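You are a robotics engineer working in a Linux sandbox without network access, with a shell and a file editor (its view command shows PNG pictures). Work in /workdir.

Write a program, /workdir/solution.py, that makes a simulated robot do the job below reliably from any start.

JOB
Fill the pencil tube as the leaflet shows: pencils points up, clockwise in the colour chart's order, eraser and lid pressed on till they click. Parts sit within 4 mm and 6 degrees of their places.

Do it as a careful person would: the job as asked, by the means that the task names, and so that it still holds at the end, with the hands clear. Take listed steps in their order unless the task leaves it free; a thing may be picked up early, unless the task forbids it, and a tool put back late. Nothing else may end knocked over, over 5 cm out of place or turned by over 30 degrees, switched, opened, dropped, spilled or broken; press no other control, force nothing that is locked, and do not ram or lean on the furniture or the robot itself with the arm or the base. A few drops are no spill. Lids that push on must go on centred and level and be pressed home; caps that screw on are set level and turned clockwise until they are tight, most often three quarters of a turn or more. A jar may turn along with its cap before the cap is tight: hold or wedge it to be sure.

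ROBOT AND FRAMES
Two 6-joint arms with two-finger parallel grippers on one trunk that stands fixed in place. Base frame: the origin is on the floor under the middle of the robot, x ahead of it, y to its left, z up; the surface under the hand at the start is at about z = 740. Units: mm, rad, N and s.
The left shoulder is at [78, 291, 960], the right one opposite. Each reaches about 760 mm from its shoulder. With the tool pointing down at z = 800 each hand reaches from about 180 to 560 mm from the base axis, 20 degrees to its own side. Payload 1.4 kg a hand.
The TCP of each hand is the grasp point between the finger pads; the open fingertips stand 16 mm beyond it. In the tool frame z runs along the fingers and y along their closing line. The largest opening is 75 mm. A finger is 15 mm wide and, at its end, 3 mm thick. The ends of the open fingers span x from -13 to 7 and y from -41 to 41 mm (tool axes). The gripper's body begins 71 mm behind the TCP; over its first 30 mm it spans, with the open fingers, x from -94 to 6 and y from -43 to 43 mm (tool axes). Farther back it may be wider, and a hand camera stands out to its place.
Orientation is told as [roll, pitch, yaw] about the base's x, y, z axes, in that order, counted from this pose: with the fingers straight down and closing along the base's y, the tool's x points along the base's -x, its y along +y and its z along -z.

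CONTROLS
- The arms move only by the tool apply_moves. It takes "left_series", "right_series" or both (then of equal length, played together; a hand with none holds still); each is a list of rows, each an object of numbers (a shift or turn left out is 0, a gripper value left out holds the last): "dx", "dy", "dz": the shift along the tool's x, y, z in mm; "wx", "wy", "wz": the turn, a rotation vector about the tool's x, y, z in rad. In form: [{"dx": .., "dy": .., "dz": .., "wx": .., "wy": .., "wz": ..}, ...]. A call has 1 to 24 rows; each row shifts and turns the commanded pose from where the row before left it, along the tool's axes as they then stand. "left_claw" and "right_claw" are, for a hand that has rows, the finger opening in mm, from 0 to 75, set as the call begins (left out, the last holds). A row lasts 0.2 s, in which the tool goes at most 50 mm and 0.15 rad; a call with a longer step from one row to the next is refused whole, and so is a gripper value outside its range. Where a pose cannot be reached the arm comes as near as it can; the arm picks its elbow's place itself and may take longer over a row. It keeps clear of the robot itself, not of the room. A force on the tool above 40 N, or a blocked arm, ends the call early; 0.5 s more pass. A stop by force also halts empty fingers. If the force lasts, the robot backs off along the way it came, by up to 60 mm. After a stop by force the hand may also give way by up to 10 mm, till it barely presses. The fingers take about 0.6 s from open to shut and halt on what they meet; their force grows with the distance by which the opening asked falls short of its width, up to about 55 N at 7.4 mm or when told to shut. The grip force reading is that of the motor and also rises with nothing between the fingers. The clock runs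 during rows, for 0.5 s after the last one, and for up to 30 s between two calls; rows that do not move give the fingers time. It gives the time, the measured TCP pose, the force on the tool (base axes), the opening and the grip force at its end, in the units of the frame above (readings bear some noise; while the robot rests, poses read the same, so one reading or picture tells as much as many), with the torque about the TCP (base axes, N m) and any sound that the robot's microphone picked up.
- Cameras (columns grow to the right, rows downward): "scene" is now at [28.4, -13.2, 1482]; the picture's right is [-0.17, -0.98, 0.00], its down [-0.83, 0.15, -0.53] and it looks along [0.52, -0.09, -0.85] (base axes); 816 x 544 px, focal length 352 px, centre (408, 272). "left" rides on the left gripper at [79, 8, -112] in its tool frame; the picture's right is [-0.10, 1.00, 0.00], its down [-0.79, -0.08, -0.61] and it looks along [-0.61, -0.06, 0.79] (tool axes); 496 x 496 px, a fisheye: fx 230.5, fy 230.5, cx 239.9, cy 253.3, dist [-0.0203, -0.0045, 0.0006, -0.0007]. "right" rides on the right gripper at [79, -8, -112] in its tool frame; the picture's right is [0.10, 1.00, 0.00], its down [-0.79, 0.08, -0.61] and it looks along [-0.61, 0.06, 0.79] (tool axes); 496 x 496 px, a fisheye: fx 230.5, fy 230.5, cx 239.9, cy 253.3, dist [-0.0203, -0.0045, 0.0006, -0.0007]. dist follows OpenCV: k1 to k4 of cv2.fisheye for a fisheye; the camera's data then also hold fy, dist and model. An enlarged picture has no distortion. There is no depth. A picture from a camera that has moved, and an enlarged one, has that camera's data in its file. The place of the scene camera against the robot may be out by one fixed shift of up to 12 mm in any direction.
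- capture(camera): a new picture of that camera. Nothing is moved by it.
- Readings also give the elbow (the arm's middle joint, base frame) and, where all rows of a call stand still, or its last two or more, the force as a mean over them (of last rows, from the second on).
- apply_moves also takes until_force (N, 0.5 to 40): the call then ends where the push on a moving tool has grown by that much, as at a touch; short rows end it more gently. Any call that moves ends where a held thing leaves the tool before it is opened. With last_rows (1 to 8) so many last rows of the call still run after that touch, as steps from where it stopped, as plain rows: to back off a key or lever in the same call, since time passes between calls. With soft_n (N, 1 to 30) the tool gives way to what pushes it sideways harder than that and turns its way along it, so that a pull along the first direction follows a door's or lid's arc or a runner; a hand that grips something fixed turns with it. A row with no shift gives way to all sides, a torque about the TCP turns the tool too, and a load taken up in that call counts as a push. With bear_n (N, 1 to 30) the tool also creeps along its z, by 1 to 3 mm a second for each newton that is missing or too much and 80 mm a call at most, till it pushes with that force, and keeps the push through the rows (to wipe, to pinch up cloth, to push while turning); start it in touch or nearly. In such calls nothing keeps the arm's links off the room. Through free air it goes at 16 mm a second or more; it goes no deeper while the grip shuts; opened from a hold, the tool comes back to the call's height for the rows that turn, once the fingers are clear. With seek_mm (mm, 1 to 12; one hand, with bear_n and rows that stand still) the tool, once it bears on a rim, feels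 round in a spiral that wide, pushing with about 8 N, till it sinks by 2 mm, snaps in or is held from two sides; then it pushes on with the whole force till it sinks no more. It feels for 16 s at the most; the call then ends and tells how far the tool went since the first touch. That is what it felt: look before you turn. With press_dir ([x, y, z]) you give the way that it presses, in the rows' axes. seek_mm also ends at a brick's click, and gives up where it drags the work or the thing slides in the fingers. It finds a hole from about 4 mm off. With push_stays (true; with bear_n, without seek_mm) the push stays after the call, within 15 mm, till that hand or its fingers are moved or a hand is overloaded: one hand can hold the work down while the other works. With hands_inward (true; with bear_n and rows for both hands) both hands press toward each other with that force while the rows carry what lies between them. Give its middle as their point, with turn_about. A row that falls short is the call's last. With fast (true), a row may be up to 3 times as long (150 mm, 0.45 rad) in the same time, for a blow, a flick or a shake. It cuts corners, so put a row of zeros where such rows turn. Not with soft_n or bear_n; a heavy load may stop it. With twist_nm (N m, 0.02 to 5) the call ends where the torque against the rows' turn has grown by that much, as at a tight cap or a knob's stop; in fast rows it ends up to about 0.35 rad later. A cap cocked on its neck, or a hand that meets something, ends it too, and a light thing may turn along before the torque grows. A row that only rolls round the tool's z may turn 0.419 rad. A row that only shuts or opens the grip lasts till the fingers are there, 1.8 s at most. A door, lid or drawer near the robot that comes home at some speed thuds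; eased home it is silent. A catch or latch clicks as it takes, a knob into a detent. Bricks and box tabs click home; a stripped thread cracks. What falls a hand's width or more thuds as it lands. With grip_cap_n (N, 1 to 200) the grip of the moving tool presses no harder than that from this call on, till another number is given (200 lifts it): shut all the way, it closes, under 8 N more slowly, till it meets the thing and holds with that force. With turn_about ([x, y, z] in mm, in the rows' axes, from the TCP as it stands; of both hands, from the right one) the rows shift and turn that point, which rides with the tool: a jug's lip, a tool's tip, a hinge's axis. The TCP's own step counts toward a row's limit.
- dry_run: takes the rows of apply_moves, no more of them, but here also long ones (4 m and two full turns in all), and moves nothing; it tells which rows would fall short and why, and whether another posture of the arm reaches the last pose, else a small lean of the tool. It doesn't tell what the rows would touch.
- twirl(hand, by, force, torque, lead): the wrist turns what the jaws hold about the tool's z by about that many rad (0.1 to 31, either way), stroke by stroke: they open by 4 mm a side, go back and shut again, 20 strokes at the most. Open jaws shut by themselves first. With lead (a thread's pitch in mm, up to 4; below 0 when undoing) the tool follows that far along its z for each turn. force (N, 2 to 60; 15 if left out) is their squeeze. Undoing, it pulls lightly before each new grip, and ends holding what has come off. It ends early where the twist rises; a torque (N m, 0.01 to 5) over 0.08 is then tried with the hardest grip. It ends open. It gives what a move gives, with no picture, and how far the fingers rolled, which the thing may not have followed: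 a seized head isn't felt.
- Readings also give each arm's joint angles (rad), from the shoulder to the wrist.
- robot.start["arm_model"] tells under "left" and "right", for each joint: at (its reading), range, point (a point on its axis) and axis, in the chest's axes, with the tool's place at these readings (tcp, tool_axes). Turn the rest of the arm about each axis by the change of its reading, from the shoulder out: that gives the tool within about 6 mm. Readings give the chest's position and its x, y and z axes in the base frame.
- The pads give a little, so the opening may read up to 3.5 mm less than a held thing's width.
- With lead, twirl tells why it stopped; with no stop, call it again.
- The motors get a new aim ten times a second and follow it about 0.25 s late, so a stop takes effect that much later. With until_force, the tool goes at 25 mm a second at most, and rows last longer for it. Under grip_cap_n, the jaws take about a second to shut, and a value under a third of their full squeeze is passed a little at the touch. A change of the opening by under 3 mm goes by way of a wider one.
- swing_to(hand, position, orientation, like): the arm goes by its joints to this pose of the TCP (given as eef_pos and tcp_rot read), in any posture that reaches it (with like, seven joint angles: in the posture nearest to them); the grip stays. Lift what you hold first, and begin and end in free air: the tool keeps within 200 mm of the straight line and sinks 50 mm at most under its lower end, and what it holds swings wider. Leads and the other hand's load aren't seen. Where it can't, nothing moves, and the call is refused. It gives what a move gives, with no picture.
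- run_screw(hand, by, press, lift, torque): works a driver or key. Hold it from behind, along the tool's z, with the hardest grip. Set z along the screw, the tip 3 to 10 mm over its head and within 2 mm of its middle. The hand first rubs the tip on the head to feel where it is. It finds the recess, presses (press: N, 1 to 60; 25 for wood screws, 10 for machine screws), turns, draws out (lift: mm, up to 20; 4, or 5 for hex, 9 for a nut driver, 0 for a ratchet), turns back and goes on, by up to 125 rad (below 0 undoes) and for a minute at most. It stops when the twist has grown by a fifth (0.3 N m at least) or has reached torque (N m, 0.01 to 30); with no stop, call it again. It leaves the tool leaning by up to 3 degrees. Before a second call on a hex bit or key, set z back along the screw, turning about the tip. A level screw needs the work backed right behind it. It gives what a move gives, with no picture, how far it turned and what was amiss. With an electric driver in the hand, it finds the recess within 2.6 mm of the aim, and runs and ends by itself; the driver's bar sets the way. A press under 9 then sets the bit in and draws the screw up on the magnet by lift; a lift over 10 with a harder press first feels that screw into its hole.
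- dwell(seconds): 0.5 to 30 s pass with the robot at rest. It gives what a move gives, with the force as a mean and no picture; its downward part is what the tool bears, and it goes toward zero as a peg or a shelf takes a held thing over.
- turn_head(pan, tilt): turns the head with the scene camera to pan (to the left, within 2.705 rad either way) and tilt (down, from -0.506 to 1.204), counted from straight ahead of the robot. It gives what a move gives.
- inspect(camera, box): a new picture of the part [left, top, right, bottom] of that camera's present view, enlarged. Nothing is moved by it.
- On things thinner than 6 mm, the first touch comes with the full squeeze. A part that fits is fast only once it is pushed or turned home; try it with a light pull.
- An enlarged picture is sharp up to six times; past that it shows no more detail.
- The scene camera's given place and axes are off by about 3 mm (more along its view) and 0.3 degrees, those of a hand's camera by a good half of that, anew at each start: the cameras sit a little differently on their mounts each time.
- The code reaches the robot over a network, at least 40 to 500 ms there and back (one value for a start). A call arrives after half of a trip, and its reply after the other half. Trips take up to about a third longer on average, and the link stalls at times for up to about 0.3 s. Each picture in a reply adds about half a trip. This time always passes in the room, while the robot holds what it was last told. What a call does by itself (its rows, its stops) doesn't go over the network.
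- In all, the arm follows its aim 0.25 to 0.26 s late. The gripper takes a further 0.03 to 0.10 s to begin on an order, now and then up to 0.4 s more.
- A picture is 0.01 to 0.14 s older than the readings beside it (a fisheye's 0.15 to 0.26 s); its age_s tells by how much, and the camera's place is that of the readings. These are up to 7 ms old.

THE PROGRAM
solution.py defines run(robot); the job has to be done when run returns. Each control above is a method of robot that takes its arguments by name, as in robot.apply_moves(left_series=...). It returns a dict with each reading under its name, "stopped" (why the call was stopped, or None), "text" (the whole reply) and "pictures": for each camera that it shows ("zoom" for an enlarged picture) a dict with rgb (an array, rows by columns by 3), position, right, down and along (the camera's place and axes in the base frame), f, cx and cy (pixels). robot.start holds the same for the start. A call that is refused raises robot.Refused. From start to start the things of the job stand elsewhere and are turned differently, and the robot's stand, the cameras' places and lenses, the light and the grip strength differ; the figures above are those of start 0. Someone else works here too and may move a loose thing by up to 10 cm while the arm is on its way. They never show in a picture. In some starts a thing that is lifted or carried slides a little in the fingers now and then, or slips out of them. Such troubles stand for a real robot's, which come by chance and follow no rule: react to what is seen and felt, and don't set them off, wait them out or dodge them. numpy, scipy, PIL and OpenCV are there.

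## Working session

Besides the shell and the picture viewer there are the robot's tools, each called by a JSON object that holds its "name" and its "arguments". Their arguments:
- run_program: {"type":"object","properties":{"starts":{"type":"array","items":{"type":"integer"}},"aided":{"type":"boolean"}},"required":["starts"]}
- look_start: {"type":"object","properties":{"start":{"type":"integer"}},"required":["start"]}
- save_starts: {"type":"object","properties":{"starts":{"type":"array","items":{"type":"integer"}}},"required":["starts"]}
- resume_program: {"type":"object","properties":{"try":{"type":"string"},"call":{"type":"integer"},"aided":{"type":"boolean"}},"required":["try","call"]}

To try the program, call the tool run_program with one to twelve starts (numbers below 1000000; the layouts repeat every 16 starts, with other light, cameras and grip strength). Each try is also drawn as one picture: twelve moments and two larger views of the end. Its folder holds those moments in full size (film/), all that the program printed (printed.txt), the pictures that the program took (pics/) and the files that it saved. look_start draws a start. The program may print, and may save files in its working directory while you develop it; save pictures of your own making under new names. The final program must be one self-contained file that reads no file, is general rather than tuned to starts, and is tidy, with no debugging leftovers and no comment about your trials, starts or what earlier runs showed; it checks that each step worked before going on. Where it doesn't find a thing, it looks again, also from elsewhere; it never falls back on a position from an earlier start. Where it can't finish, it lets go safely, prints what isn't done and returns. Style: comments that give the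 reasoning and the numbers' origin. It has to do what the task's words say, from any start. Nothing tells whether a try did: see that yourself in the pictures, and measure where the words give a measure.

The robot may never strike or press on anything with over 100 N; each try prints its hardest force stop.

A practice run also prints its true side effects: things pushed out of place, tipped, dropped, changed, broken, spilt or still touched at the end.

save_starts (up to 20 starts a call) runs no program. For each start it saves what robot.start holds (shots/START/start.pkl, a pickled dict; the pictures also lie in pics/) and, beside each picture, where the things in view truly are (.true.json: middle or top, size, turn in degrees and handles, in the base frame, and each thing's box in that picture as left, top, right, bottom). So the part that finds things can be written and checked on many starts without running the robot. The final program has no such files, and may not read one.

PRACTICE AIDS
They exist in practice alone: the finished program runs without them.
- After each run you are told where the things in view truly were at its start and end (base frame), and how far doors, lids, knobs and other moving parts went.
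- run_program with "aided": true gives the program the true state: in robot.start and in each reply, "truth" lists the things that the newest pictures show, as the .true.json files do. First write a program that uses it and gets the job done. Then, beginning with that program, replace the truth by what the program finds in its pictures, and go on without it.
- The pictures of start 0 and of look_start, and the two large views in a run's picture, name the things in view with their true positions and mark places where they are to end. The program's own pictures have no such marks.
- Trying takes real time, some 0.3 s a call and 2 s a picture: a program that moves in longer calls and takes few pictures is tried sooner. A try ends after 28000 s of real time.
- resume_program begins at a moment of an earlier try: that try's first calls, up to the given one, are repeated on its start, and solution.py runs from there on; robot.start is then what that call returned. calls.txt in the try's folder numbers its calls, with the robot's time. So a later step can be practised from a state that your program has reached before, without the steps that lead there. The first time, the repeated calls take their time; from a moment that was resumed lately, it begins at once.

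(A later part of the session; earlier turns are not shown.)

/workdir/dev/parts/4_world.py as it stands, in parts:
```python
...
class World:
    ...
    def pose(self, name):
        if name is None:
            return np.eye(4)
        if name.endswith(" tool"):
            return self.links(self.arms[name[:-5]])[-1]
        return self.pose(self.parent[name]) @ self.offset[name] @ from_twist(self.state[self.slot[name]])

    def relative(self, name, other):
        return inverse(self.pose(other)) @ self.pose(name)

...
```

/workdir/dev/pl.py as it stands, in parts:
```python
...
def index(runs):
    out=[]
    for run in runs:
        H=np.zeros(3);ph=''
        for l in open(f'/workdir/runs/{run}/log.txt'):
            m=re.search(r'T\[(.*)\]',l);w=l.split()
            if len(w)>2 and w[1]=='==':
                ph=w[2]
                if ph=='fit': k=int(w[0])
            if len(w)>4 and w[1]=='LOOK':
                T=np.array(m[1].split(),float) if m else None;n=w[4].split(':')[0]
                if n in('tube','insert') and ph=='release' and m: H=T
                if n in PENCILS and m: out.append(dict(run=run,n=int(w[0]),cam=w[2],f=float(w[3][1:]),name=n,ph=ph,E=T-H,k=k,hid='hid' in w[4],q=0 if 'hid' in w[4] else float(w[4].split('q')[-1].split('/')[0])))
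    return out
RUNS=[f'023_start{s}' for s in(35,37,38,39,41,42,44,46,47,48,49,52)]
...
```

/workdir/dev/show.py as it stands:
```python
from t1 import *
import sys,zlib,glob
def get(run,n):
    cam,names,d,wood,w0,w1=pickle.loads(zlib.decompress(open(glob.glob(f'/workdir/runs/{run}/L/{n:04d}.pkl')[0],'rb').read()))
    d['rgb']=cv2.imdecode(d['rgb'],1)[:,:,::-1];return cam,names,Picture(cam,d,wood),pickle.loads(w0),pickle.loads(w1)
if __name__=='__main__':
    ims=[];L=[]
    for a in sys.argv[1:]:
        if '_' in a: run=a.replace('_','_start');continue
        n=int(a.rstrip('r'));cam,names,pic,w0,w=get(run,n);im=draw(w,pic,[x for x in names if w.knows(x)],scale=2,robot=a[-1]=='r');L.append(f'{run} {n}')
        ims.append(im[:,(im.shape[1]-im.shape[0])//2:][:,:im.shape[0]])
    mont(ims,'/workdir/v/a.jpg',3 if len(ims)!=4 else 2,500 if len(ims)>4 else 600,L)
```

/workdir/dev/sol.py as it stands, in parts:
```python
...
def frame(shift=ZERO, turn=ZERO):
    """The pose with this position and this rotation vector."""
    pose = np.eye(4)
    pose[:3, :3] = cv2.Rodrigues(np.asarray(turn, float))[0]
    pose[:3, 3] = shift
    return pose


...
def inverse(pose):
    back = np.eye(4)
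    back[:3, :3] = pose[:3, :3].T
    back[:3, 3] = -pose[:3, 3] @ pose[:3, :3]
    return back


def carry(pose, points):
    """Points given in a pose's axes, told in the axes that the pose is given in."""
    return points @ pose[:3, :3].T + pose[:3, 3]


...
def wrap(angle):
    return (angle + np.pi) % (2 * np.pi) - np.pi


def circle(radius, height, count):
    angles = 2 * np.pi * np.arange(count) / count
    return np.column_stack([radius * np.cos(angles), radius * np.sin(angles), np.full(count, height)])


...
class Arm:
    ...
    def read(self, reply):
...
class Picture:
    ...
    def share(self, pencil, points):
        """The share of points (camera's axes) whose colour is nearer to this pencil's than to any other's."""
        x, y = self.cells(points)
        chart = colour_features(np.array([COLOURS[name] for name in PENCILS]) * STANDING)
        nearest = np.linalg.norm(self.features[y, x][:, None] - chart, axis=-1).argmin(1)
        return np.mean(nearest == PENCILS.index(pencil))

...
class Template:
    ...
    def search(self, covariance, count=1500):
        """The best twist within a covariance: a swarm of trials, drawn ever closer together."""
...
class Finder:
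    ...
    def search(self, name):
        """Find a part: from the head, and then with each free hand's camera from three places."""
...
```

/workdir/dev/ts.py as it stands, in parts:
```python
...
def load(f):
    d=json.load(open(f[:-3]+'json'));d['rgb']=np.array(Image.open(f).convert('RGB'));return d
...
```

```bash
cd /workdir/dev; cat show4.py | head -30; seg(){ awk -v a=$2 -v b=$3 '$1+0>=a && $1+0<=b' $1/log.txt | cut -c1-175; }; seg ../runs/023_start39 862 906; python show4.py 023_39 905 023_52 922 023_44 852
```

```text
"""one pencil: outline cyan, visible paint spots magenta"""
from show import *
ims=[];L=[]
for a in sys.argv[1:]:
    if '_' in a: run=a.replace('_','_start');continue
    n=int(a);cam,names,pic,w0,w=get(run,n);name=[x for x in names if x in PENCILS][0]
    im=draw(w,pic,[name],scale=3);L.append(f'{run[-2:]} {n} {name}');T=w.relative(name,cam)
    for p in pic.project(carry(T,w.visible(pic,name,T,w.blinds(cam))[1][0][1])): cv2.circle(im,tuple(((p+.5)*3).astype(int)),2,(255,0,255),-1)
    T=w.relative('tube',cam);c=pic.project(carry(T,Z*135))*3;r=int(3*pic.focal*55/np.linalg.norm(carry(T,Z*135)))
    ims.append(cv2.getRectSubPix(im,(2*r,2*r),tuple(map(float,c))))
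mont(ims,'/workdir/v/a.jpg',3 if len(ims)!=4 else 2,500 if len(ims)>4 else 600,L)
862  sl 8.0 -8.0 11.3 -3.8 > -0.2 0.4 0.8 r -0 -4 -4 
863 TRAVEL left t=1510.9 to [ 244.6  532.4 1048. ] room 0.74 w30.0 
864 == approach 0.3714766021699184
865 TRAVEL right t=1516.6 to [ 540.4 -263.7 1110.7] room 0.50 w5.9 
866 LOOK right f270 black:q0.93/54 d14.2 | [ -0.2   1.7 202.7] lean [-50  57] sd [2.5 2.6 2. ] T[-6 -1  0]
867 LOOK scene f2079 black:q0.56/34 d7.5 insert:q0.73/35 d0.1 tube:q0.83/111 d0.1 | [ -7.7   2.2 202.2] lean [-17  15] sd [1.8 0.9 1.6] T[-9  4  0]
868  sr 1.5 -9.6 -6.1 -10.3 > -0.4 -1.2 -1.0 r -0 2 21 
869  sr 2.5 -0.1 -0.1 -19.8 > 0.5 0.3 1.8 r 0 -3 23 
870  sr 2.5 0.0 0.0 -19.4 > -0.2 -1.0 1.0 r -2 -3 22 
871  sr 2.5 -0.0 -0.3 -19.1 > -0.5 -0.0 -1.0 r 2 -1 19 
872  sr 2.5 -0.3 -0.4 -19.6 > -0.6 -0.7 0.5 r 3 1 15 
873  sr 2.5 -0.9 -1.1 -19.0 > 0.7 -0.5 2.7 r 6 -4 11 
874  sr 2.5 0.7 -0.5 2.7 > -0.5 -0.9 1.9 r 6 0 10 
875 LOOK right f970 black:q0.65/22 d0.8 insert:q0.45/27 d5.2 tube:q0.87/72 d5.8 | [-9.6 12.4 92.1] lean [1 0] sd [0.7 0.9 1.2] T[-8 -5 -1]
876  sr 1.5 0.7 -5.6 -5.3 > -0.6 -0.8 -0.7 r 7 -1 45 
876 == insert 0.3714766021699184
877 LOOK right f954 black:q0.70/24 d1.1 insert:q0.68/15 d0.6 tube:q0.90/101 d0.3 | [-15.2   9.9  87.3] lean [10 -2] sd [0.6 1.  1.1] T[-8 -5  0]
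878 LOOK scene f2087 black:q0.60/33 d0.4 insert:q0.72/34 d0.1 tube:q0.85/111 d0.0 | [-15.    9.5  87. ] lean [14 -8] sd [0.4 0.4 0.7] T[-10  -5   0]
879  sr 0.6 -1.4 0.2 -4.7 > -1.1 -0.4 -3.6 r -2 4 82 
880  sr 0.6 -1.1 -0.4 -3.6 > -1.6 -0.9 -2.8 r 0 4 77 
881  sr 0.6 -1.6 -0.9 -2.8 > -1.4 -0.0 -2.4 r 5 4 75 
882  sr 0.6 -1.4 -0.0 -2.4 > -0.7 0.4 -1.9 r -1 -0 89 
883  sr 0.6 -0.7 0.4 -1.9 > -0.4 0.1 0.3 r -1 -4 92 
883 == sink 0.3714766021699184
884  sr 0.6 -0.4 0.1 -4.0 > 1.1 0.5 -0.3 r -1 -4 92 F 7 -0 2 push 0 z 78.3 
885  sr 0.6 1.1 0.5 -5.9 > -0.1 0.1 -1.3 r -2 1 92 F 4 -0 2 push 0 z 73.7 
886  sr 0.6 -0.1 0.2 -7.4 > 0.5 -0.1 0.9 r -3 2 92 F 4 -0 2 push 0 z 65.4 
887  sr 0.6 0.5 0.0 -9.0 > -2.4 0.3 -5.0 r -3 11 91 F -0 -1 5 push 0 z 61.4 
888 LOOK right f1014 black:q0.85/16 d1.2 insert:hid tube:q0.90/99 d1.3 | [-14.9   9.2  62.5] lean [-1  7] sd [1.4 2.1 1.1] T[-10  -4   0]
889  sr 0.6 -1.6 0.2 -6.5 > -1.9 -0.5 -6.3 r -2 8 89 F -4 -0 3 push 0 z 62.4 
890  sr 0.6 -1.9 -0.6 -2.0 > -1.6 0.1 -1.8 r 0 6 89 F -1 0 4 push 2 z 62.1 
891 LOOK right f931 black:q0.84/18 d0.7 insert:q0.77/12 d0.6 tube:q0.88/102 d0.7 | [-15.2   9.4  62.2] lean [3 4] sd [1.5 2.8 1.3] T[-9 -5  0]
892  sr 0.6 -1.4 0.3 -2.0 > -1.1 -0.1 -1.1 r 3 -0 91 F -5 -0 4 push 5 z 61.3 
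893  sr 0.6 -1.1 -0.1 -2.0 > -1.1 -0.2 -1.8 r 3 -0 91 F -4 1 5 push 5 z 61.1 
894 LOOK right f902 black:q0.88/18 d0.6 insert:q0.63/16 d0.5 tube:q0.75/102 d1.0 | [-15.    9.5  61.5] lean [ 4 -4] sd [1.7 3.3 1.5] T[-10  -5   1]
895  sr 0.6 -1.5 0.1 -2.0 > -2.9 -0.4 -1.4 r -1 15 94 F 4 -0 10 push 8 z 60.9 
896  sr 0.6 -2.9 -0.4 -2.0 > -2.7 0.2 -1.8 r 3 15 92 F 0 0 8 push 8 z 60.6 
897 LOOK right f840 black:q0.87/18 d0.8 insert:hid tube:q0.79/102 d2.4 | [-14.4   7.3  62. ] lean [ 2 14] sd [2.1 3.8 1.8] T[-11  -6  -1]
897 == release
899 CLAW right (19,) w19.1 grip 0.1 F[ 1.7 -0.6  0.9] 
900  sr 8.0 -13.1 -3.7 20.7 > 1.0 -0.3 -4.5 r 9 17 12 
901  sr 8.0 -12.1 -4.0 16.1 > -0.3 0.2 0.5 r 2 6 4 
902 LOOK right f350 black:q0.79/50 d10.5 insert:hid | [-15.6  10.7  10.3] lean [-2 -2] sd [0.7 0.7 2. ] T[-82 -38 -43]
903 TRAVEL right t=1572.4 to [ 244.4 -537.8 1050.6] room 0.74 w19.1 
905 LOOK scene f2079 black:q0.97/32 d2.5 insert:q0.62/27 d0.3 | [-15.1  10.2   9.7] lean [  0 -11] sd [0.7 0.5 1.2] T[-83 -41 -42]
905 == fit lid
906 LOOK scene f2079 lid:q1.00/136 d0.2  T[ 3 -4 -5]
906 == take lid 75
```

View /workdir/v/a.jpg

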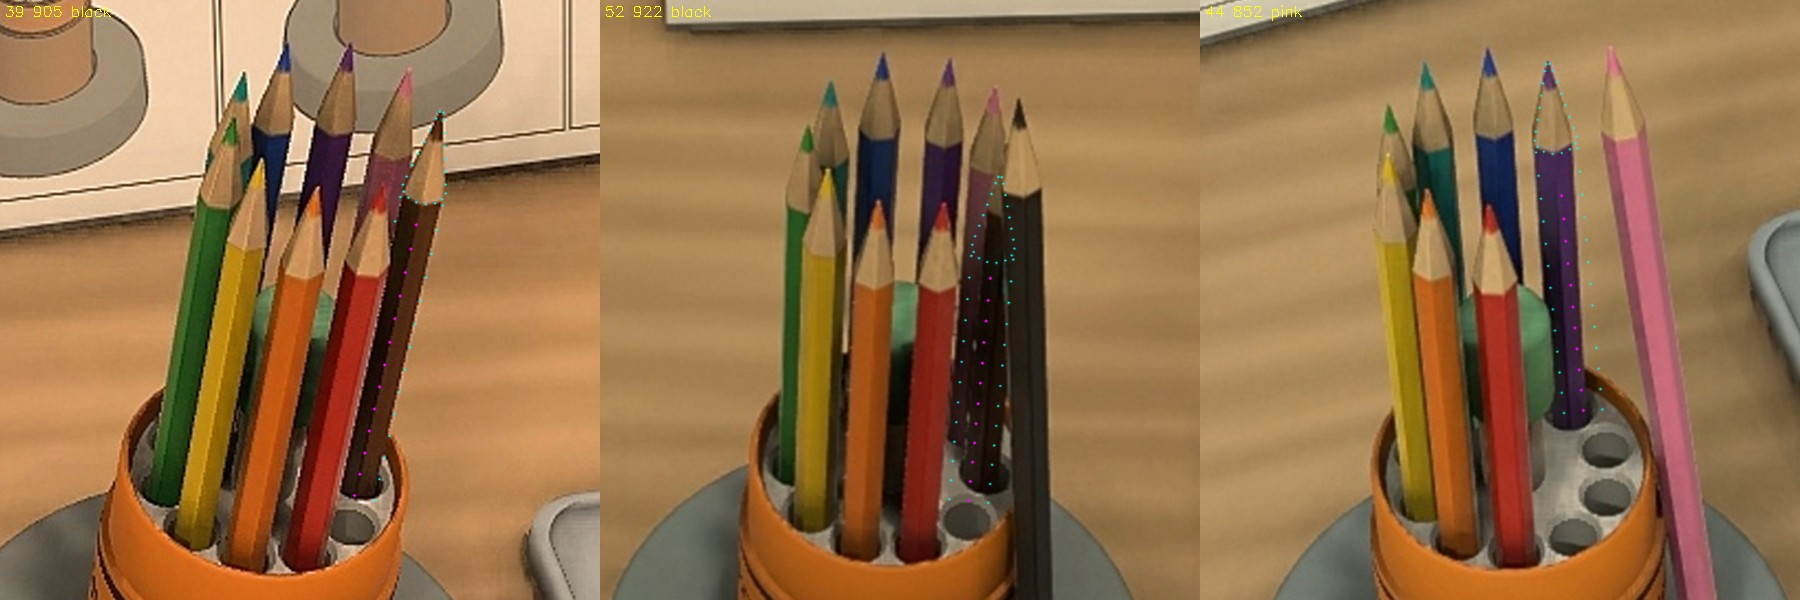

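```bash
cd /workdir/dev; cat > ft.py <<'EOF'
"""turn of the insert from the pencils' colours, on recorded scene looks"""
from pl import *
I=index(RUNS);res=[]
spots=np.vstack([circle(2,z,4) for z in range(110,151,10)])
turns=np.radians(np.arange(-180,180,3))
for i in I:
    if i['cam']!='scene' or i['ph'] not in('release','insert'): continue
    cam,names,pic,w0,w=get(i['run'],i['n']);name=i['name']
    seated=[n for n in PENCILS if w0.parent.get(n)=='insert']
    if not seated: continue
    view=w0.relative('insert','scene')
    M=np.array([[pic.share(n,carry(view@frame(turn=Z*t),spots+w0.offset[n][:3,3]*[1,1,0])) for n in seated] for t in turns])
    m=M.sum(1)-0.2*abs(turns);k=m.argmax();far=abs(wrap(turns-turns[k]))>.3
    res.append((i['ph'],len(seated),turns[k],m[k]-m[far].max()))
    if abs(turns[k])>.11 or m[k]-m[far].max()<.25: print(i['run'][-2:],i['n'],i['ph'],name,len(seated),f'turn {turns[k]:.2f} merit {m[k]:.2f} at0 {m[60]:.2f} margin {m[k]-m[far].max():.2f}')
for ph in('release','insert'): print(ph,np.percentile([r[2] for r in res if r[0]==ph],[2,10,50,90,98]).round(2).tolist())
EOF
export OMP_NUM_THREADS=1; time python ft.py
```

```text
37 362 release yellow 3 turn 0.58 merit 2.88 at0 0.15 margin 2.53
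37 409 insert green 3 turn 0.63 merit 2.87 at0 0.10 margin 2.29
37 438 insert green 3 turn 0.58 merit 2.73 at0 0.10 margin 2.06
37 457 release green 4 turn 0.52 merit 3.75 at0 0.80 margin 2.54
37 501 insert teal 4 turn 0.63 merit 3.67 at0 0.85 margin 2.09
37 525 release teal 5 turn 0.47 merit 3.61 at0 1.65 margin 1.96
37 566 insert blue 5 turn 0.63 merit 3.87 at0 1.60 margin 2.24
37 589 release blue 6 turn 0.52 merit 3.75 at0 2.40 margin 1.35
37 631 insert purple 6 turn 0.58 merit 3.78 at0 2.30 margin 1.40
37 653 release purple 7 turn 0.52 merit 3.90 at0 2.85 margin 1.01
37 696 insert pink 7 turn 0.52 merit 3.95 at0 2.90 margin 1.05
37 720 release pink 8 turn 0.68 merit 4.31 at0 3.75 margin 0.42
37 763 insert brown 8 turn 0.52 merit 4.30 at0 3.05 margin 1.25
37 783 release brown 9 turn 0.58 merit 4.83 at0 4.05 margin 0.78
38 519 release teal 5 turn -0.16 merit 3.52 at0 3.05 margin 2.25
39 905 release black 10 turn -0.16 merit 5.42 at0 4.65 margin 2.90
42 566 insert teal 4 turn 0.16 merit 3.22 at0 2.15 margin 2.21
52 301 insert orange 1 turn 0.47 merit 0.61 at0 0.00 margin 0.41
release [-0.1, -0.05, 0.0, 0.0, 0.56]
insert [-0.05, -0.05, 0.0, 0.05, 0.62]
real	1m4.698s
user	0m59.651s
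sys	0m2.192s
```

```bash
cd /workdir/dev; cat > sl.py <<'EOF'
"""true middle of the pencil in the estimated tool's axes, look by look"""
from pl import *
out={}
for run in RUNS:
    ph='';k=0
    for l in open(f'/workdir/runs/{run}/log.txt'):
        w=l.split();m=re.search(r'T\[(.*)\]',l)
        if len(w)>2 and w[1]=='==':
            ph=w[2]
            if ph=='fit': k=int(w[0])
        if len(w)>4 and w[1]=='LOOK' and m and w[4].split(':')[0] in PENCILS and ph in('approach','insert','sink'):
            name=w[4].split(':')[0];f=f'/workdir/runs/{run}/L/{int(w[0]):04d}.pkl'
            W=pickle.loads(pickle.loads(zlib.decompress(open(f,'rb').read()))[-1])
            c=carry(W.pose(name),Z*87.5)+np.array(m[1].split(),float)
            out.setdefault((run[-2:],k,name),[]).append((int(w[0]),ph[0],carry(inverse(W.pose(W.parent[name])),c)))
for key,v in out.items():
    P=np.array([x[2] for x in v]);d=np.linalg.norm(np.diff(P,axis=0),axis=1)
    if d.max()>3.5: print(*key,'|',' '.join(f'{n}{p}:{(c-P[0]).round().astype(int).tolist()}'.replace(' ','') for n,p,c in v[1:9]))
print(len(out))
EOF
python sl.py
```

```text
35 819 black | 850a:[-4,2,3] 859a:[-2,-1,0] 861i:[0,0,0] 862i:[0,0,1] 873s:[-2,-1,1]
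37 159 red | 193a:[-1,0,1] 200a:[-5,-3,2] 202i:[-2,-1,0] 203i:[-1,-1,1] 211s:[-1,-2,1]
37 295 yellow | 328a:[-1,1,1] 336a:[-3,-1,1] 338i:[-2,-1,-1] 339i:[-2,0,0] 345s:[-2,1,0] 348s:[-2,0,0] 352s:[-6,0,2]
37 362 green | 398a:[-3,3,3] 406a:[-2,-1,2] 408i:[0,0,2] 409i:[0,0,2]
37 424 green | 427a:[-3,3,2] 435a:[-2,1,0] 437i:[-1,1,0] 438i:[0,1,0]
37 783 black | 815a:[0,1,0] 830a:[17,1,-53] 831a:[17,1,-55]
37 852 black | 855a:[0,0,0] 856a:[4,0,-4] 864a:[1,-1,-2] 865a:[3,2,-2]
38 799 black | 829a:[-3,2,2] 838a:[-1,1,0] 840i:[0,1,0] 841i:[1,1,0] 848s:[0,1,1]
39 220 orange | 254a:[-4,1,2] 261a:[1,-2,-1] 263i:[1,-2,-1] 264i:[1,-1,0] 273s:[1,-3,0] 277s:[0,-2,-1] 278s:[1,-2,-1] 285s:[1,-1,0]
39 832 black | 867a:[-1,6,2] 875a:[2,-3,0] 877i:[1,-3,-1] 878i:[2,-3,-2] 888s:[2,-2,-2] 891s:[2,-3,-2] 894s:[2,-3,-3] 897s:[5,-4,-3]
41 205 red | 276a:[0,-1,0] 284a:[-2,1,2] 288i:[0,-2,1] 289i:[0,-1,0] 296s:[0,-1,1]
42 171 red | 204a:[-3,0,0] 213a:[1,-3,-2] 220i:[2,-3,-2] 221i:[3,-4,-2] 231s:[2,-3,-2] 234s:[5,-1,-4] 235s:[5,-1,-4]
42 250 red | 253a:[-7,-1,3] 261a:[-1,0,0] 265i:[2,1,0] 266i:[1,1,0] 273s:[1,1,0]
42 552 teal | 555a:[1,2,0] 562a:[-1,1,1] 565i:[2,0,-1] 566i:[3,0,0] 575s:[1,1,1] 578s:[-1,1,1] 585s:[3,3,1] 586s:[3,2,2]
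44 204 red | 241a:[0,2,2] 248a:[-2,-1,4] 252i:[-1,-1,2] 253i:[0,0,2] 264s:[1,0,3] 270s:[1,0,2] 271s:[1,1,3] 278s:[1,0,3]
44 450 green | 483a:[-1,1,1] 491a:[-4,-2,1] 493i:[-3,-1,1] 494i:[-3,-1,1] 505s:[-1,0,1] 511s:[-1,-1,1] 512s:[-1,-1,1] 522s:[-2,-1,1]
44 605 blue | 638a:[-1,1,0] 645a:[-4,-1,1] 649i:[-2,0,0] 650i:[-2,0,0] 658s:[0,-2,-1] 661s:[1,0,-1] 662s:[2,1,1] 671s:[0,-1,-1]
44 852 brown | 885a:[-5,2,2] 893a:[-3,-1,1] 897i:[-1,0,1] 898i:[-1,-1,1] 912s:[0,-1,2]
46 450 teal | 484a:[-1,0,1] 497a:[-4,-1,2] 499i:[-3,1,1] 500i:[-3,1,1] 515s:[-1,1,1] 519s:[0,0,1] 520s:[0,1,1] 525s:[-4,0,3]
47 214 red | 251a:[-4,1,2] 263a:[0,-1,1] 265i:[-2,-2,0] 266i:[-1,-2,1] 275s:[0,-1,1]
47 690 pink | 721a:[-5,2,2] 729a:[-2,0,1] 731i:[-1,0,1] 732i:[-1,0,1] 737s:[-1,1,1] 740s:[-1,1,2]
48 450 teal | 480a:[-1,1,1] 489a:[-3,0,2] 491i:[-5,-1,1] 492i:[-4,0,0] 499s:[0,2,1]
48 645 pink | 675a:[-1,4,3] 684a:[-1,1,3] 687i:[0,3,2] 688i:[0,2,3] 696s:[-1,2,2]
48 709 brown | 742a:[-4,2,3] 753a:[-2,1,2] 755i:[0,1,1] 756i:[-1,1,3] 767s:[0,2,0] 772s:[1,1,1] 773s:[1,1,0] 779s:[1,1,0]
49 702 pink | 734a:[-3,2,2] 742a:[0,1,1] 744i:[-2,1,1] 745i:[-1,1,2] 754s:[-1,0,1]
49 767 brown | 797a:[-4,6,3] 807a:[0,0,0] 809i:[0,0,-1] 810i:[0,-1,-1] 819s:[0,-1,-1] 822s:[1,-1,-2] 824s:[3,-1,-4] 828s:[2,-1,-2]
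52 220 orange | 255a:[-1,6,3] 264a:[0,1,1] 268i:[0,1,0] 269i:[0,2,0]
52 283 orange | 286a:[-4,3,3] 293a:[0,0,-1] 300i:[2,0,-2] 301i:[2,1,-3]
52 612 purple | 644a:[0,1,1] 654a:[0,1,0] 656i:[0,0,-1] 657i:[0,0,0] 664s:[0,0,0] 672s:[0,1,-1] 673s:[0,2,0] 684s:[0,0,0]
132
```

```bash
cd /workdir/runs; seg(){ awk -v a=$2 -v b=$3 '$1+0>=a && $1+0<=b' $1/log.txt | cut -c1-165; }; seg 023_start37 338 362; python - <<'EOF'
import re
for s in (35,37,38,39,41,42,44,46,47,48,49,52):
    cur=None;name='';out=[]
    for l in open(f'023_start{s}/log.txt'):
        w=l.split()
        if len(w)>2 and w[1]=='==':
            if cur is not None:
                if max(p for p,z in cur)>=2 and name not in('tube','insert','eraser','lid'): 
                    P=max(p for p,z in cur);out.append(f"{name[:3]}:{P}@{[z for p,z in cur if p==P][0]:.0f}>{cur[-1][1]:.0f}")
                cur=None
            if w[2]=='fit': name=w[3]
            if w[2]=='sink': cur=[(0,90)]
        m=re.search(r'push (\d+) z (\S+)',l)
        if m and cur is not None: cur.append((int(m[1]),float(m[2])))
    print(s,*out)
EOF
```

```text
338 LOOK right f508 yellow:hid insert:q0.56/60 d1.6 tube:q0.82/109 d1.3 | [20.1 -1.8 89.1] lean [2 0] sd [0.9 1.5 1.1] T[-5 -5  2]
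339 LOOK scene f1902 yellow:q0.91/35 d0.6 insert:q0.84/55 d0.0 tube:q0.90/118 d0.2 | [19.7 -1.5 89.4] lean [1 1] sd [0.4 0.3 0.8] T[-5 -4  1]
340  sr 0.6 -1.6 -1.0 -7.1 > 0.2 0.0 0.1 r 3 -1 -4 
340 == sink 0.7931653550896549
341  sr 0.6 0.1 0.0 -4.0 > 0.4 -0.4 -0.7 r 3 -1 -5 F 2 1 4 push 0 z 79.0 
342  sr 0.6 0.4 -0.4 -5.2 > -4.5 -2.2 -4.9 r -4 14 -5 F 2 1 4 push 0 z 78.6 
343  sr 0.6 -4.4 -2.2 -2.0 > -2.8 -1.5 -1.2 r -3 8 -7 F 1 1 3 push 2 z 77.9 
344  sr 0.6 -2.8 -1.5 -2.0 > -2.6 -1.3 -1.9 r -3 8 -7 F -0 1 3 push 2 z 77.8 
345 LOOK right f497 yellow:hid insert:q0.69/60 d0.3 tube:q0.74/114 d0.8 | [20.2 -2.4 77.7] lean [-5 10] sd [1.3 2.1 1.2] T[-5 -3  1]
346  sr 0.6 -2.5 -1.5 -2.0 > -1.8 -1.0 -0.8 r -1 8 -10 F -4 -0 5 push 5 z 76.6 
347  sr 0.6 -1.8 -1.0 -2.0 > -1.4 -1.0 -1.8 r -1 6 -11 F -2 -1 6 push 5 z 76.3 
348 LOOK right f477 yellow:hid insert:q0.68/60 d1.0 tube:q0.88/112 d1.0 | [20.8 -2.2 76.6] lean [0 6] sd [1.8 3.  1.4] T[-5 -4  1]
349  sr 0.6 -2.4 -2.0 -2.0 > -1.5 -1.2 -1.2 r 3 2 -12 F -2 1 6 push 8 z 75.8 
350  sr 0.6 -1.5 -1.3 -2.0 > 17.7 8.8 15.7 r 38 -62 -16 F 2 1 3 push 8 z 58.0 
351  sr 0.6 16.5 8.1 -6.0 > 10.5 3.9 3.2 r 18 -33 -10 F 3 2 2 push 0 z 48.8 
352 LOOK right f574 yellow:hid insert:q0.53/76 d3.3 tube:q0.79/116 d0.6 | [10.4 13.8 46.9] lean [ 19 -26] sd [2.2 3.6 1.6] T[-2 -1  2]
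353  sr 0.6 13.6 6.1 -2.0 > 13.6 5.3 5.1 r 18 -45 -4 F -2 -1 2 push 0 z 39.9 
353 == release
355 CLAW right (19,) w18.6 grip 0.1 F[0.1 0.1 1.4] 
356  sr 8.0 -8.0 -8.9 21.6 > -0.3 0.1 0.7 r -1 -5 3 
357  sr 8.0 -4.1 -4.4 11.2 > 1.5 0.3 1.9 r 1 -9 -0 
358  sr 8.0 -2.6 -4.2 13.1 > -0.2 -0.8 0.7 r -4 1 -1 
359 LOOK right f300 yellow:hid insert:q0.67/59 d3.2 | [18.6 -0.   2.8] lean [0 0] sd [0.7 0.7 6. ] T[-16  -5  -1]
360 TRAVEL right t=509.9 to [ 251.6 -537.7 1051.9] room 0.74 w18.6 
362 LOOK scene f1909 yellow:q0.59/16 d10.6 insert:q0.80/51 d1.3 | [17.8  0.4 -9.2] lean [-23  13] sd [0.7 0.6 2.9] T[-15  -3  11]
362 == fit green
35 red:2@78>47 ora:2@79>47 yel:2@70>44 gre:2@46>43 tea:2@79>79 tea:2@74>42 blu:2@77>43 pur:2@77>46 pin:2@76>42 bro:2@74>44 bla:2@71>42
37 ora:2@69>45 yel:8@76>40 gre:2@75>55 tea:5@74>44 pur:2@77>43 pin:2@47>42 bro:2@72>44
38 red:2@42>42 ora:2@79>47 yel:2@72>47 gre:2@48>46 tea:5@76>47 blu:2@76>41 pur:2@77>45 pin:2@77>44 bro:2@80>80 bro:2@45>45 bla:2@46>46
39 ora:2@83>83 gre:2@79>79 tea:2@77>43 blu:2@50>45 pur:2@74>44 bro:2@52>47 bla:8@61>61
41 red:2@43>43 ora:2@73>44 yel:2@77>43 gre:5@49>45 tea:2@71>46 blu:2@73>45 pin:2@78>78 pin:2@79>41 bro:2@66>47 bla:2@75>44
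42 red:2@83>83 ora:2@77>44 yel:5@58>46 tea:5@76>76 tea:5@80>80 tea:2@44>44 blu:2@79>79 blu:2@71>41 pur:2@59>45 bro:2@53>49 bla:2@72>46
44 red:2@79>79 red:2@46>46 ora:2@79>79 ora:2@48>38 yel:2@78>43 gre:2@80>78 gre:2@70>47 tea:2@43>43 blu:2@77>77 blu:2@80>80 blu:5@62>44 pur:2@44>44 pin:2@79>79 pin:2@46>46
46 red:2@61>43 ora:2@79>43 yel:2@47>47 gre:2@72>46 tea:2@77>77 tea:5@75>43 blu:2@75>48 pin:5@78>45 bro:2@78>46 bla:2@48>43
47 red:2@46>46 yel:2@75>45 gre:2@46>46 blu:2@73>47 pur:2@73>46 pin:5@68>45 bro:2@75>47 bla:2@73>45
48 red:2@80>80 ora:2@73>48 yel:2@78>45 gre:2@71>44 tea:2@48>42 blu:2@66>46 pur:2@71>45 pin:2@74>45 bro:2@77>77 bro:2@46>46
49 red:2@44>44 ora:2@75>46 yel:2@75>48 blu:2@74>46 pur:2@78>78 pur:2@79>79 pur:5@77>48 bro:8@83>83 bro:5@48>48 bla:2@76>42
52 yel:2@48>46 gre:5@76>43 tea:2@78>78 tea:2@79>43 pur:2@78>78 pur:5@76>76 pur:2@77>49 pin:2@78>42 bro:2@42>42
```

```bash
cd /workdir/runs; python - <<'EOF'
import pickle,numpy as np
O=sum((pickle.load(open(f'/tmp/ef{k}.pkl','rb')) for k in(0,1)),[])
for ph in('release','insert'):
    print(ph,[(o['run'][-2:],o['n'],o['name'][:3],round(float(o['nq']),2)) for o in sorted((o for o in O if o['ph']==ph and o['cam']=='scene' and o['nq'] is not None),key=lambda o:o['nq'])[:14]])
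EOF
seg(){ awk -v a=$2 -v b=$3 '$1+0>=a && $1+0<=b' $1/log.txt | cut -c1-165; }; n=$(grep '== fit lid' 023_start38/log.txt | head -1 | cut -d' ' -f1); seg 023_start38 $((n+14)) 2000 | grep -v wall; grep -h 'LOOK scene.* lid:q0.[0-5]' 023_start*/log.txt | cut -c1-150
```

```text
release [('49', 846, 'bro', 0.4), ('44', 852, 'pin', 0.5), ('52', 922, 'bla', 0.57), ('42', 284, 'red', 0.61), ('42', 759, 'pur', 0.78), ('44', 450, 'yel', 0.78), ('38', 860, 'bla', 0.79), ('48', 645, 'pur', 0.79), ('47', 830, 'bro', 0.8), ('46', 874, 'bla', 0.8), ('39', 295, 'ora', 0.81), ('48', 791, 'bro', 0.83), ('38', 519, 'tea', 0.84), ('35', 753, 'pin', 0.84)]
insert [('39', 878, 'bla', 0.23), ('42', 221, 'red', 0.27), ('49', 810, 'bro', 0.28), ('44', 818, 'pin', 0.39), ('39', 264, 'ora', 0.58), ('52', 269, 'ora', 0.62), ('52', 902, 'bla', 0.68), ('44', 426, 'yel', 0.82), ('52', 301, 'ora', 0.84), ('44', 650, 'blu', 0.84), ('38', 841, 'bla', 0.85), ('39', 728, 'pin', 0.85), ('49', 376, 'yel', 0.85), ('35', 726, 'pin', 0.86)]
874  sr 1.5 4.0 0.4 6.4 > 1.0 -0.6 3.3 r 4 -6 11 
875  sr 1.5 1.0 -0.6 3.3 > 0.6 -0.8 1.3 r 4 -0 10 
876 LOOK right f503 lid:q0.95/42 d0.1 tube:q0.86/98 d2.2 holder:q0.59/46 d0.1 | [ -0.4  -0.3 189.8] lean [4 2] sd [0.7 0.6 0.8] T[ 2  7 -2]
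877  sr 2.5 0.1 0.1 -21.9 > 1.6 -1.2 1.2 r 2 -10 15 
878  sr 2.5 0.6 -0.3 -21.5 > -1.0 0.5 -0.7 r 1 9 8 
879  sr 2.5 0.1 -0.0 -21.9 > 0.3 -0.5 -1.5 r 2 5 7 
880  sr 2.5 0.4 -0.5 -23.4 > 0.3 -0.5 -0.8 r 2 7 6 
881 LOOK right f781 lid:q0.95/42 d0.1 tube:q0.91/83 d2.5 holder:q0.71/26 d0.2 | [ -1.6   0.4 101.9] lean [1 5] sd [0.5 0.3 0.6] T[ 3  7 -1]
882  sr 1.5 1.3 1.1 -6.9 > 0.0 0.4 1.0 r 5 -8 9 
882 == insert 0.6171004811744598
883 LOOK right f782 lid:q0.95/42 d0.2 tube:q0.74/79 d1.1 holder:q0.55/23 d0.4 | [ 0.5 -1.5 94.1] lean [ 8 -3] sd [0.5 0.3 0.6] T[ 2  7 -1]
884 LOOK scene f2359 lid:q0.93/46 d1.7 tube:q0.87/92 d0.3 holder:q0.77/75 d0.1 | [ 1.7 -1.8 93.7] lean [ 9 -4] sd [0.4 0.3 0.4] T[1 6 0]
885  sr 0.6 -2.4 -0.3 -3.2 > 0.3 -0.0 1.8 r 3 -7 11 
885 == sink 0.6171004811744598
886  sr 0.6 0.3 -0.0 -4.0 > -1.3 -0.7 -3.6 r -2 10 12 F 8 1 2 push 0 z 88.3 
887  sr 0.6 -1.3 -0.7 -2.0 > -0.6 0.6 -0.7 r -3 5 32 F -2 -1 4 push 2 z 87.0 
888  sr 0.6 -0.6 0.6 -2.1 > -0.4 0.3 -2.0 r -3 2 36 F -3 -1 3 push 2 z 86.9 
889 LOOK right f716 lid:q0.91/42 d0.5 tube:q0.84/67 d1.8 holder:q0.75/25 d1.0 | [ 0.6 -1.3 88.2] lean [-2  1] sd [0.6 0.3 0.7] T[ 0  6 -2]
890  sr 0.6 -1.4 0.4 -2.0 > -2.8 -1.4 -1.0 r -5 4 42 F -4 -3 6 push 5 z 87.2 
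891  sr 0.6 -2.8 -1.4 -2.0 > -2.8 -1.0 -2.4 r -5 6 41 F 6 1 6 push 5 z 87.6 
892 LOOK right f757 lid:q0.91/42 d2.2 tube:q0.87/68 d0.5 holder:q0.76/28 d0.2 | [ 0.4 -1.3 87.9] lean [ 8 -6] sd [0.6 0.3 0.8] T[ 1  6 -2]
893  sr 0.6 -1.3 0.5 -2.0 > -3.8 -2.1 -0.7 r -11 10 49 F 5 1 10 push 8 z 86.7 
894 LOOK right f668 lid:q0.86/42 d3.8 tube:q0.86/68 d0.9 holder:q0.70/27 d0.5 | [ 0.6 -1.5 87.2] lean [ 11 -12] sd [0.6 0.3 0.9] T[ 0  6 -2]
896  sr 2.0 -3.2 -0.8 4.3 > -1.0 0.1 -0.8 r -0 4 25 
897 LOOK right f738 lid:q0.89/42 d1.2 tube:q0.83/71 d1.6 holder:q0.83/27 d0.6 | [-2.1  0.3 92.7] lean [10  1] sd [0.6 0.4 0.8] T[ 1  7 -2]
898 LOOK scene f2359 lid:q0.75/46 d1.5 tube:q0.93/74 d0.2 holder:q0.76/76 d0.2 | [-1.4  0.3 91.4] lean [17  0] sd [0.4 0.3 0.5] T[ 1  6 -1]
899  sr 0.6 1.1 0.9 -0.9 > 1.5 -0.4 1.2 r -1 -2 54 
900  sr 0.6 1.5 -0.4 1.2 > 0.3 0.4 0.9 r 2 1 59 
900 == sink 0.6171004811744598
901  sr 0.6 0.4 0.4 -4.0 > -3.5 0.1 -4.0 r -1 7 60 F -1 0 1 push 0 z 89.6 
902  sr 0.6 -3.5 0.1 -2.0 > 2.1 1.5 1.0 r 7 -8 51 F -0 1 1 push 2 z 86.6 
903  sr 0.6 2.1 1.5 -4.8 > -0.4 -0.4 -1.7 r -0 2 54 F 2 1 2 push 0 z 83.5 
904  sr 0.6 -0.4 -0.4 -5.0 > 0.3 -0.0 0.6 r 6 -7 51 F -2 -1 -0 push 0 z 77.9 
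905  sr 0.6 0.3 -0.1 -4.7 > -0.8 0.5 -2.6 r 4 -2 52 F 2 -1 2 push 0 z 75.8 
906  sr 0.6 -0.8 0.5 -3.4 > -0.7 -0.7 -2.4 r 4 0 44 F -0 0 2 push 0 z 74.8 
907  sr 0.6 -0.7 -0.7 -2.0 > 0.7 0.1 3.4 r 10 -11 38 F -1 0 0 push 2 z 69.4 
908 LOOK right f711 lid:q0.87/42 d0.5 tube:q0.87/72 d0.9 holder:q0.72/21 d0.2 | [-1.2  0.4 70.3] lean [22 -3] sd [0.6 0.3 0.7] T[ 1  6 -1]
909  sr 0.6 0.8 0.4 -2.8 > -0.8 0.4 -2.1 r 2 5 71 F 7 1 2 push 0 z 69.6 
910  sr 0.6 -0.8 0.4 -2.0 > 0.1 0.2 -1.0 r 0 -1 75 F -0 -1 4 push 2 z 68.7 
911  sr 0.6 0.1 0.2 -1.2 > 0.0 0.4 -1.3 r -1 -2 76 F -0 0 3 push 2 z 68.8 
912 LOOK right f720 lid:q0.84/42 d0.6 tube:q0.82/69 d0.1 holder:q0.82/20 d0.4 | [-0.6  0.2 69.4] lean [3 0] sd [0.6 0.3 0.8] T[ 1  6 -2]
913  sr 0.6 0.5 0.3 -1.9 > 0.5 0.4 -0.9 r 2 -3 75 F -5 -1 6 push 5 z 68.4 
914  sr 0.6 0.5 0.4 -0.9 > 0.4 0.1 -0.8 r 2 -3 75 F -4 -1 6 push 5 z 68.3 
915 LOOK right f720 lid:q0.82/41 d0.4 tube:q0.86/68 d0.4 holder:q0.83/19 d0.8 | [-0.5  0.1 69. ] lean [5 0] sd [0.6 0.3 0.8] T[ 2  7 -2]
916  sr 0.6 0.3 0.3 -1.5 > -1.3 0.3 -0.7 r 2 -2 80 F -4 -2 10 push 8 z 68.2 
917 LOOK right f711 lid:q0.79/42 d1.2 tube:q0.86/67 d0.7 holder:q0.82/19 d0.5 | [-0.4 -0.  68.6] lean [ 7 -1] sd [0.6 0.3 0.8] T[ 2  7 -2]
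918  sr 0.6 0.1 0.2 -1.1 > -0.6 0.9 -0.4 r 4 -6 82 F -1 0 13 push 13 z 67.9 
919 LOOK right f711 lid:q0.89/42 d1.6 tube:q0.82/71 d1.8 holder:q0.42/19 d0.7 | [-0.5  0.  68.5] lean [20 -7] sd [0.6 0.3 0.8] T[ 2  7 -1]
920 HEARD snap apply_moves
920  sr 0.6 -0.0 0.1 -1.0 > 0.0 -0.9 5.0 r -1 7 88 F -1 -1 20 push 19 z 62.5 
920 == release
922 CLAW right (75,) w74.9 grip 0.1 F[-0.7 -0.1  1.5] 
923  sr 8.0 -10.3 -5.7 21.7 > 0.1 -0.5 -2.2 r 5 12 6 
924  sr 8.0 -10.3 -6.2 19.6 > 0.5 -1.3 1.2 r -1 18 -0 
925 LOOK right f328 lid:q0.75/132 d0.5 tube:q0.85/67 d1.1 | [-0.1  0.1 67.6] lean [ 3 -2] sd [0.3 0.3 0.6] T[ 3  7 -2]
926 TRAVEL right t=1336.5 to [ 244.5 -556.3 1060.6] room 0.74 w74.9 
928 LOOK scene f2359 lid:q0.79/136 d1.7 tube:q0.90/66 d0.5 | [-0.3  0.2 68. ] lean [ 1 -2] sd [0.3 0.2 0.5] T[ 2  6 -2]
928 PRINT The pencil tube is filled and closed.
1270 LOOK scene f2354 lid:q0.55/60 d0.9 tube:q0.31/86 d0.3 holder:q0.74/67 d0.1 | [-1.3  0.3 95.1] lean [  9 -10] sd [0.4 0.4 0.4] T[ 2  0 -4]
1323 LOOK scene f2345 lid:q0.55/46 d1.9 tube:q0.19/105 d0.7 holder:q0.74/25 d0.1 | [  0.5  -2.1 203.4] lean [ 6 -3] sd [1.7 1.6 1.3] T[ 2  0 -2]
1336 LOOK scene f2354 lid:q0.51/64 d1.6 tube:q0.51/92 d0.7 holder:q0.71/63 d0.1 | [-0.4  0.5 95.7] lean [0 0] sd [0.4 0.3 0.3] T[ 0 -1  1]
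1392 LOOK scene f2354 lid:q0.58/46 d0.7 tube:q0.25/108 d0.6 holder:q0.70/34 d0.1 | [ -8.3   1.2 196. ] lean [ 59 -21] sd [1.6 2.  1.2] T[ 2  0 -2]
1405 LOOK scene f2345 lid:q0.59/61 d1.7 tube:q0.45/92 d1.0 holder:q0.73/65 d0.1 | [-1.3  1.2 95.7] lean [3 0] sd [0.5 0.5 0.4] T[0 0 1]
1529 LOOK scene f2354 lid:q0.53/68 d2.7 tube:q0.54/75 d0.6 holder:q0.73/61 d0.1 | [-1.3 -0.6 91.3] lean [5 4] sd [0.4 0.3 0.3] T[3 0 3]
1541 LOOK scene f2345 lid:q0.45/82 d1.4 tube:q0.35/81 d1.1 holder:q0.71/60 d0.1 | [-1.4 -0.8 83.6] lean [1 0] sd [1.2 1.6 0.9] T[ 2 -1  4]
1545 LOOK scene f2345 lid:q0.43/73 d2.1 tube:q0.53/72 d1.8 holder:q0.73/61 d0.1 | [-0.3  1.4 82.8] lean [21  9] sd [1.2 1.7 1. ] T[ 3 -2  5]
1550 LOOK scene f2345 lid:q0.40/50 d3.1 tube:q0.45/102 d1.4 holder:q0.72/62 d0.1 | [ 4.7 -3.  78.4] lean [ 0 22] sd [1.9 1.8 1.2] T[3 0 9]
1579 LOOK scene f2354 lid:q0.57/61 d1.9 tube:q0.55/94 d0.6 holder:q0.72/63 d0.1 | [ -2.   -0.6 101.5] lean [1 1] sd [1.  0.8 1.3] T[ 1 -1  0]
1604 LOOK scene f2354 lid:q0.58/69 d3.1 tube:q0.26/73 d1.2 holder:q0.71/66 d0.1 | [-0.9 -0.2 91.5] lean [1 8] sd [0.5 0.4 0.3] T[-2 -2 -1]
1620 LOOK scene f2345 lid:q0.45/88 d3.0 tube:q0.46/88 d2.2 holder:q0.72/65 d0.1 | [-3.   0.1 82. ] lean [8 7] sd [1.  1.4 0.7] T[ 0 -4  7]
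1119 LOOK scene f2420 lid:q0.35/56 d3.9 tube:q0.67/71 d0.5 holder:q0.57/64 d0.2 | [ 0.9 -0.1 85.4] lean [-14   6] sd [1.9 0.5 0.8] T[-3 -8  3]
1122 LOOK scene f2411 lid:q0.42/61 d1.8 tube:q0.58/97 d0.5 holder:q0.62/62 d0.1 | [-8.4 -3.8 86.3] lean [47 30] sd [0.8 1.5 0.5] T[ 0 -2  1]
1203 LOOK scene f1942 lid:q0.42/67 d15.1 | [ -6.3   3.3 179.2] lean [ 54 -65] sd [8.  3.8 3.5] T[-15 -35  15]
1205 LOOK scene f1398 lid:q0.45/63 d13.3 | [ -6.2   3.3 179.3] lean [ 54 -64] sd [22.4  6.1  9.6] T[-15 -35  15]
1225 LOOK scene f1167 lid:q0.38/98 d30.3 | [ -4.4   1.6 184.4] lean [ 43 -45] sd [32.2  8.6 13.9] T[-23 -29  15]
1227 LOOK scene f1060 lid:q0.44/101 d28.9 | [ -4.4   1.6 184.2] lean [ 43 -45] sd [38.4  9.8 16.5] T[-23 -29  15]
1114 LOOK scene f1961 lid:q0.42/31 d7.2 tube:q0.21/83 d1.2 holder:q0.34/53 d0.1 | [-13.8   3.5 173.8] lean [155 -32] sd [2.4 4.  1.7] T[10 -3 -2]
```

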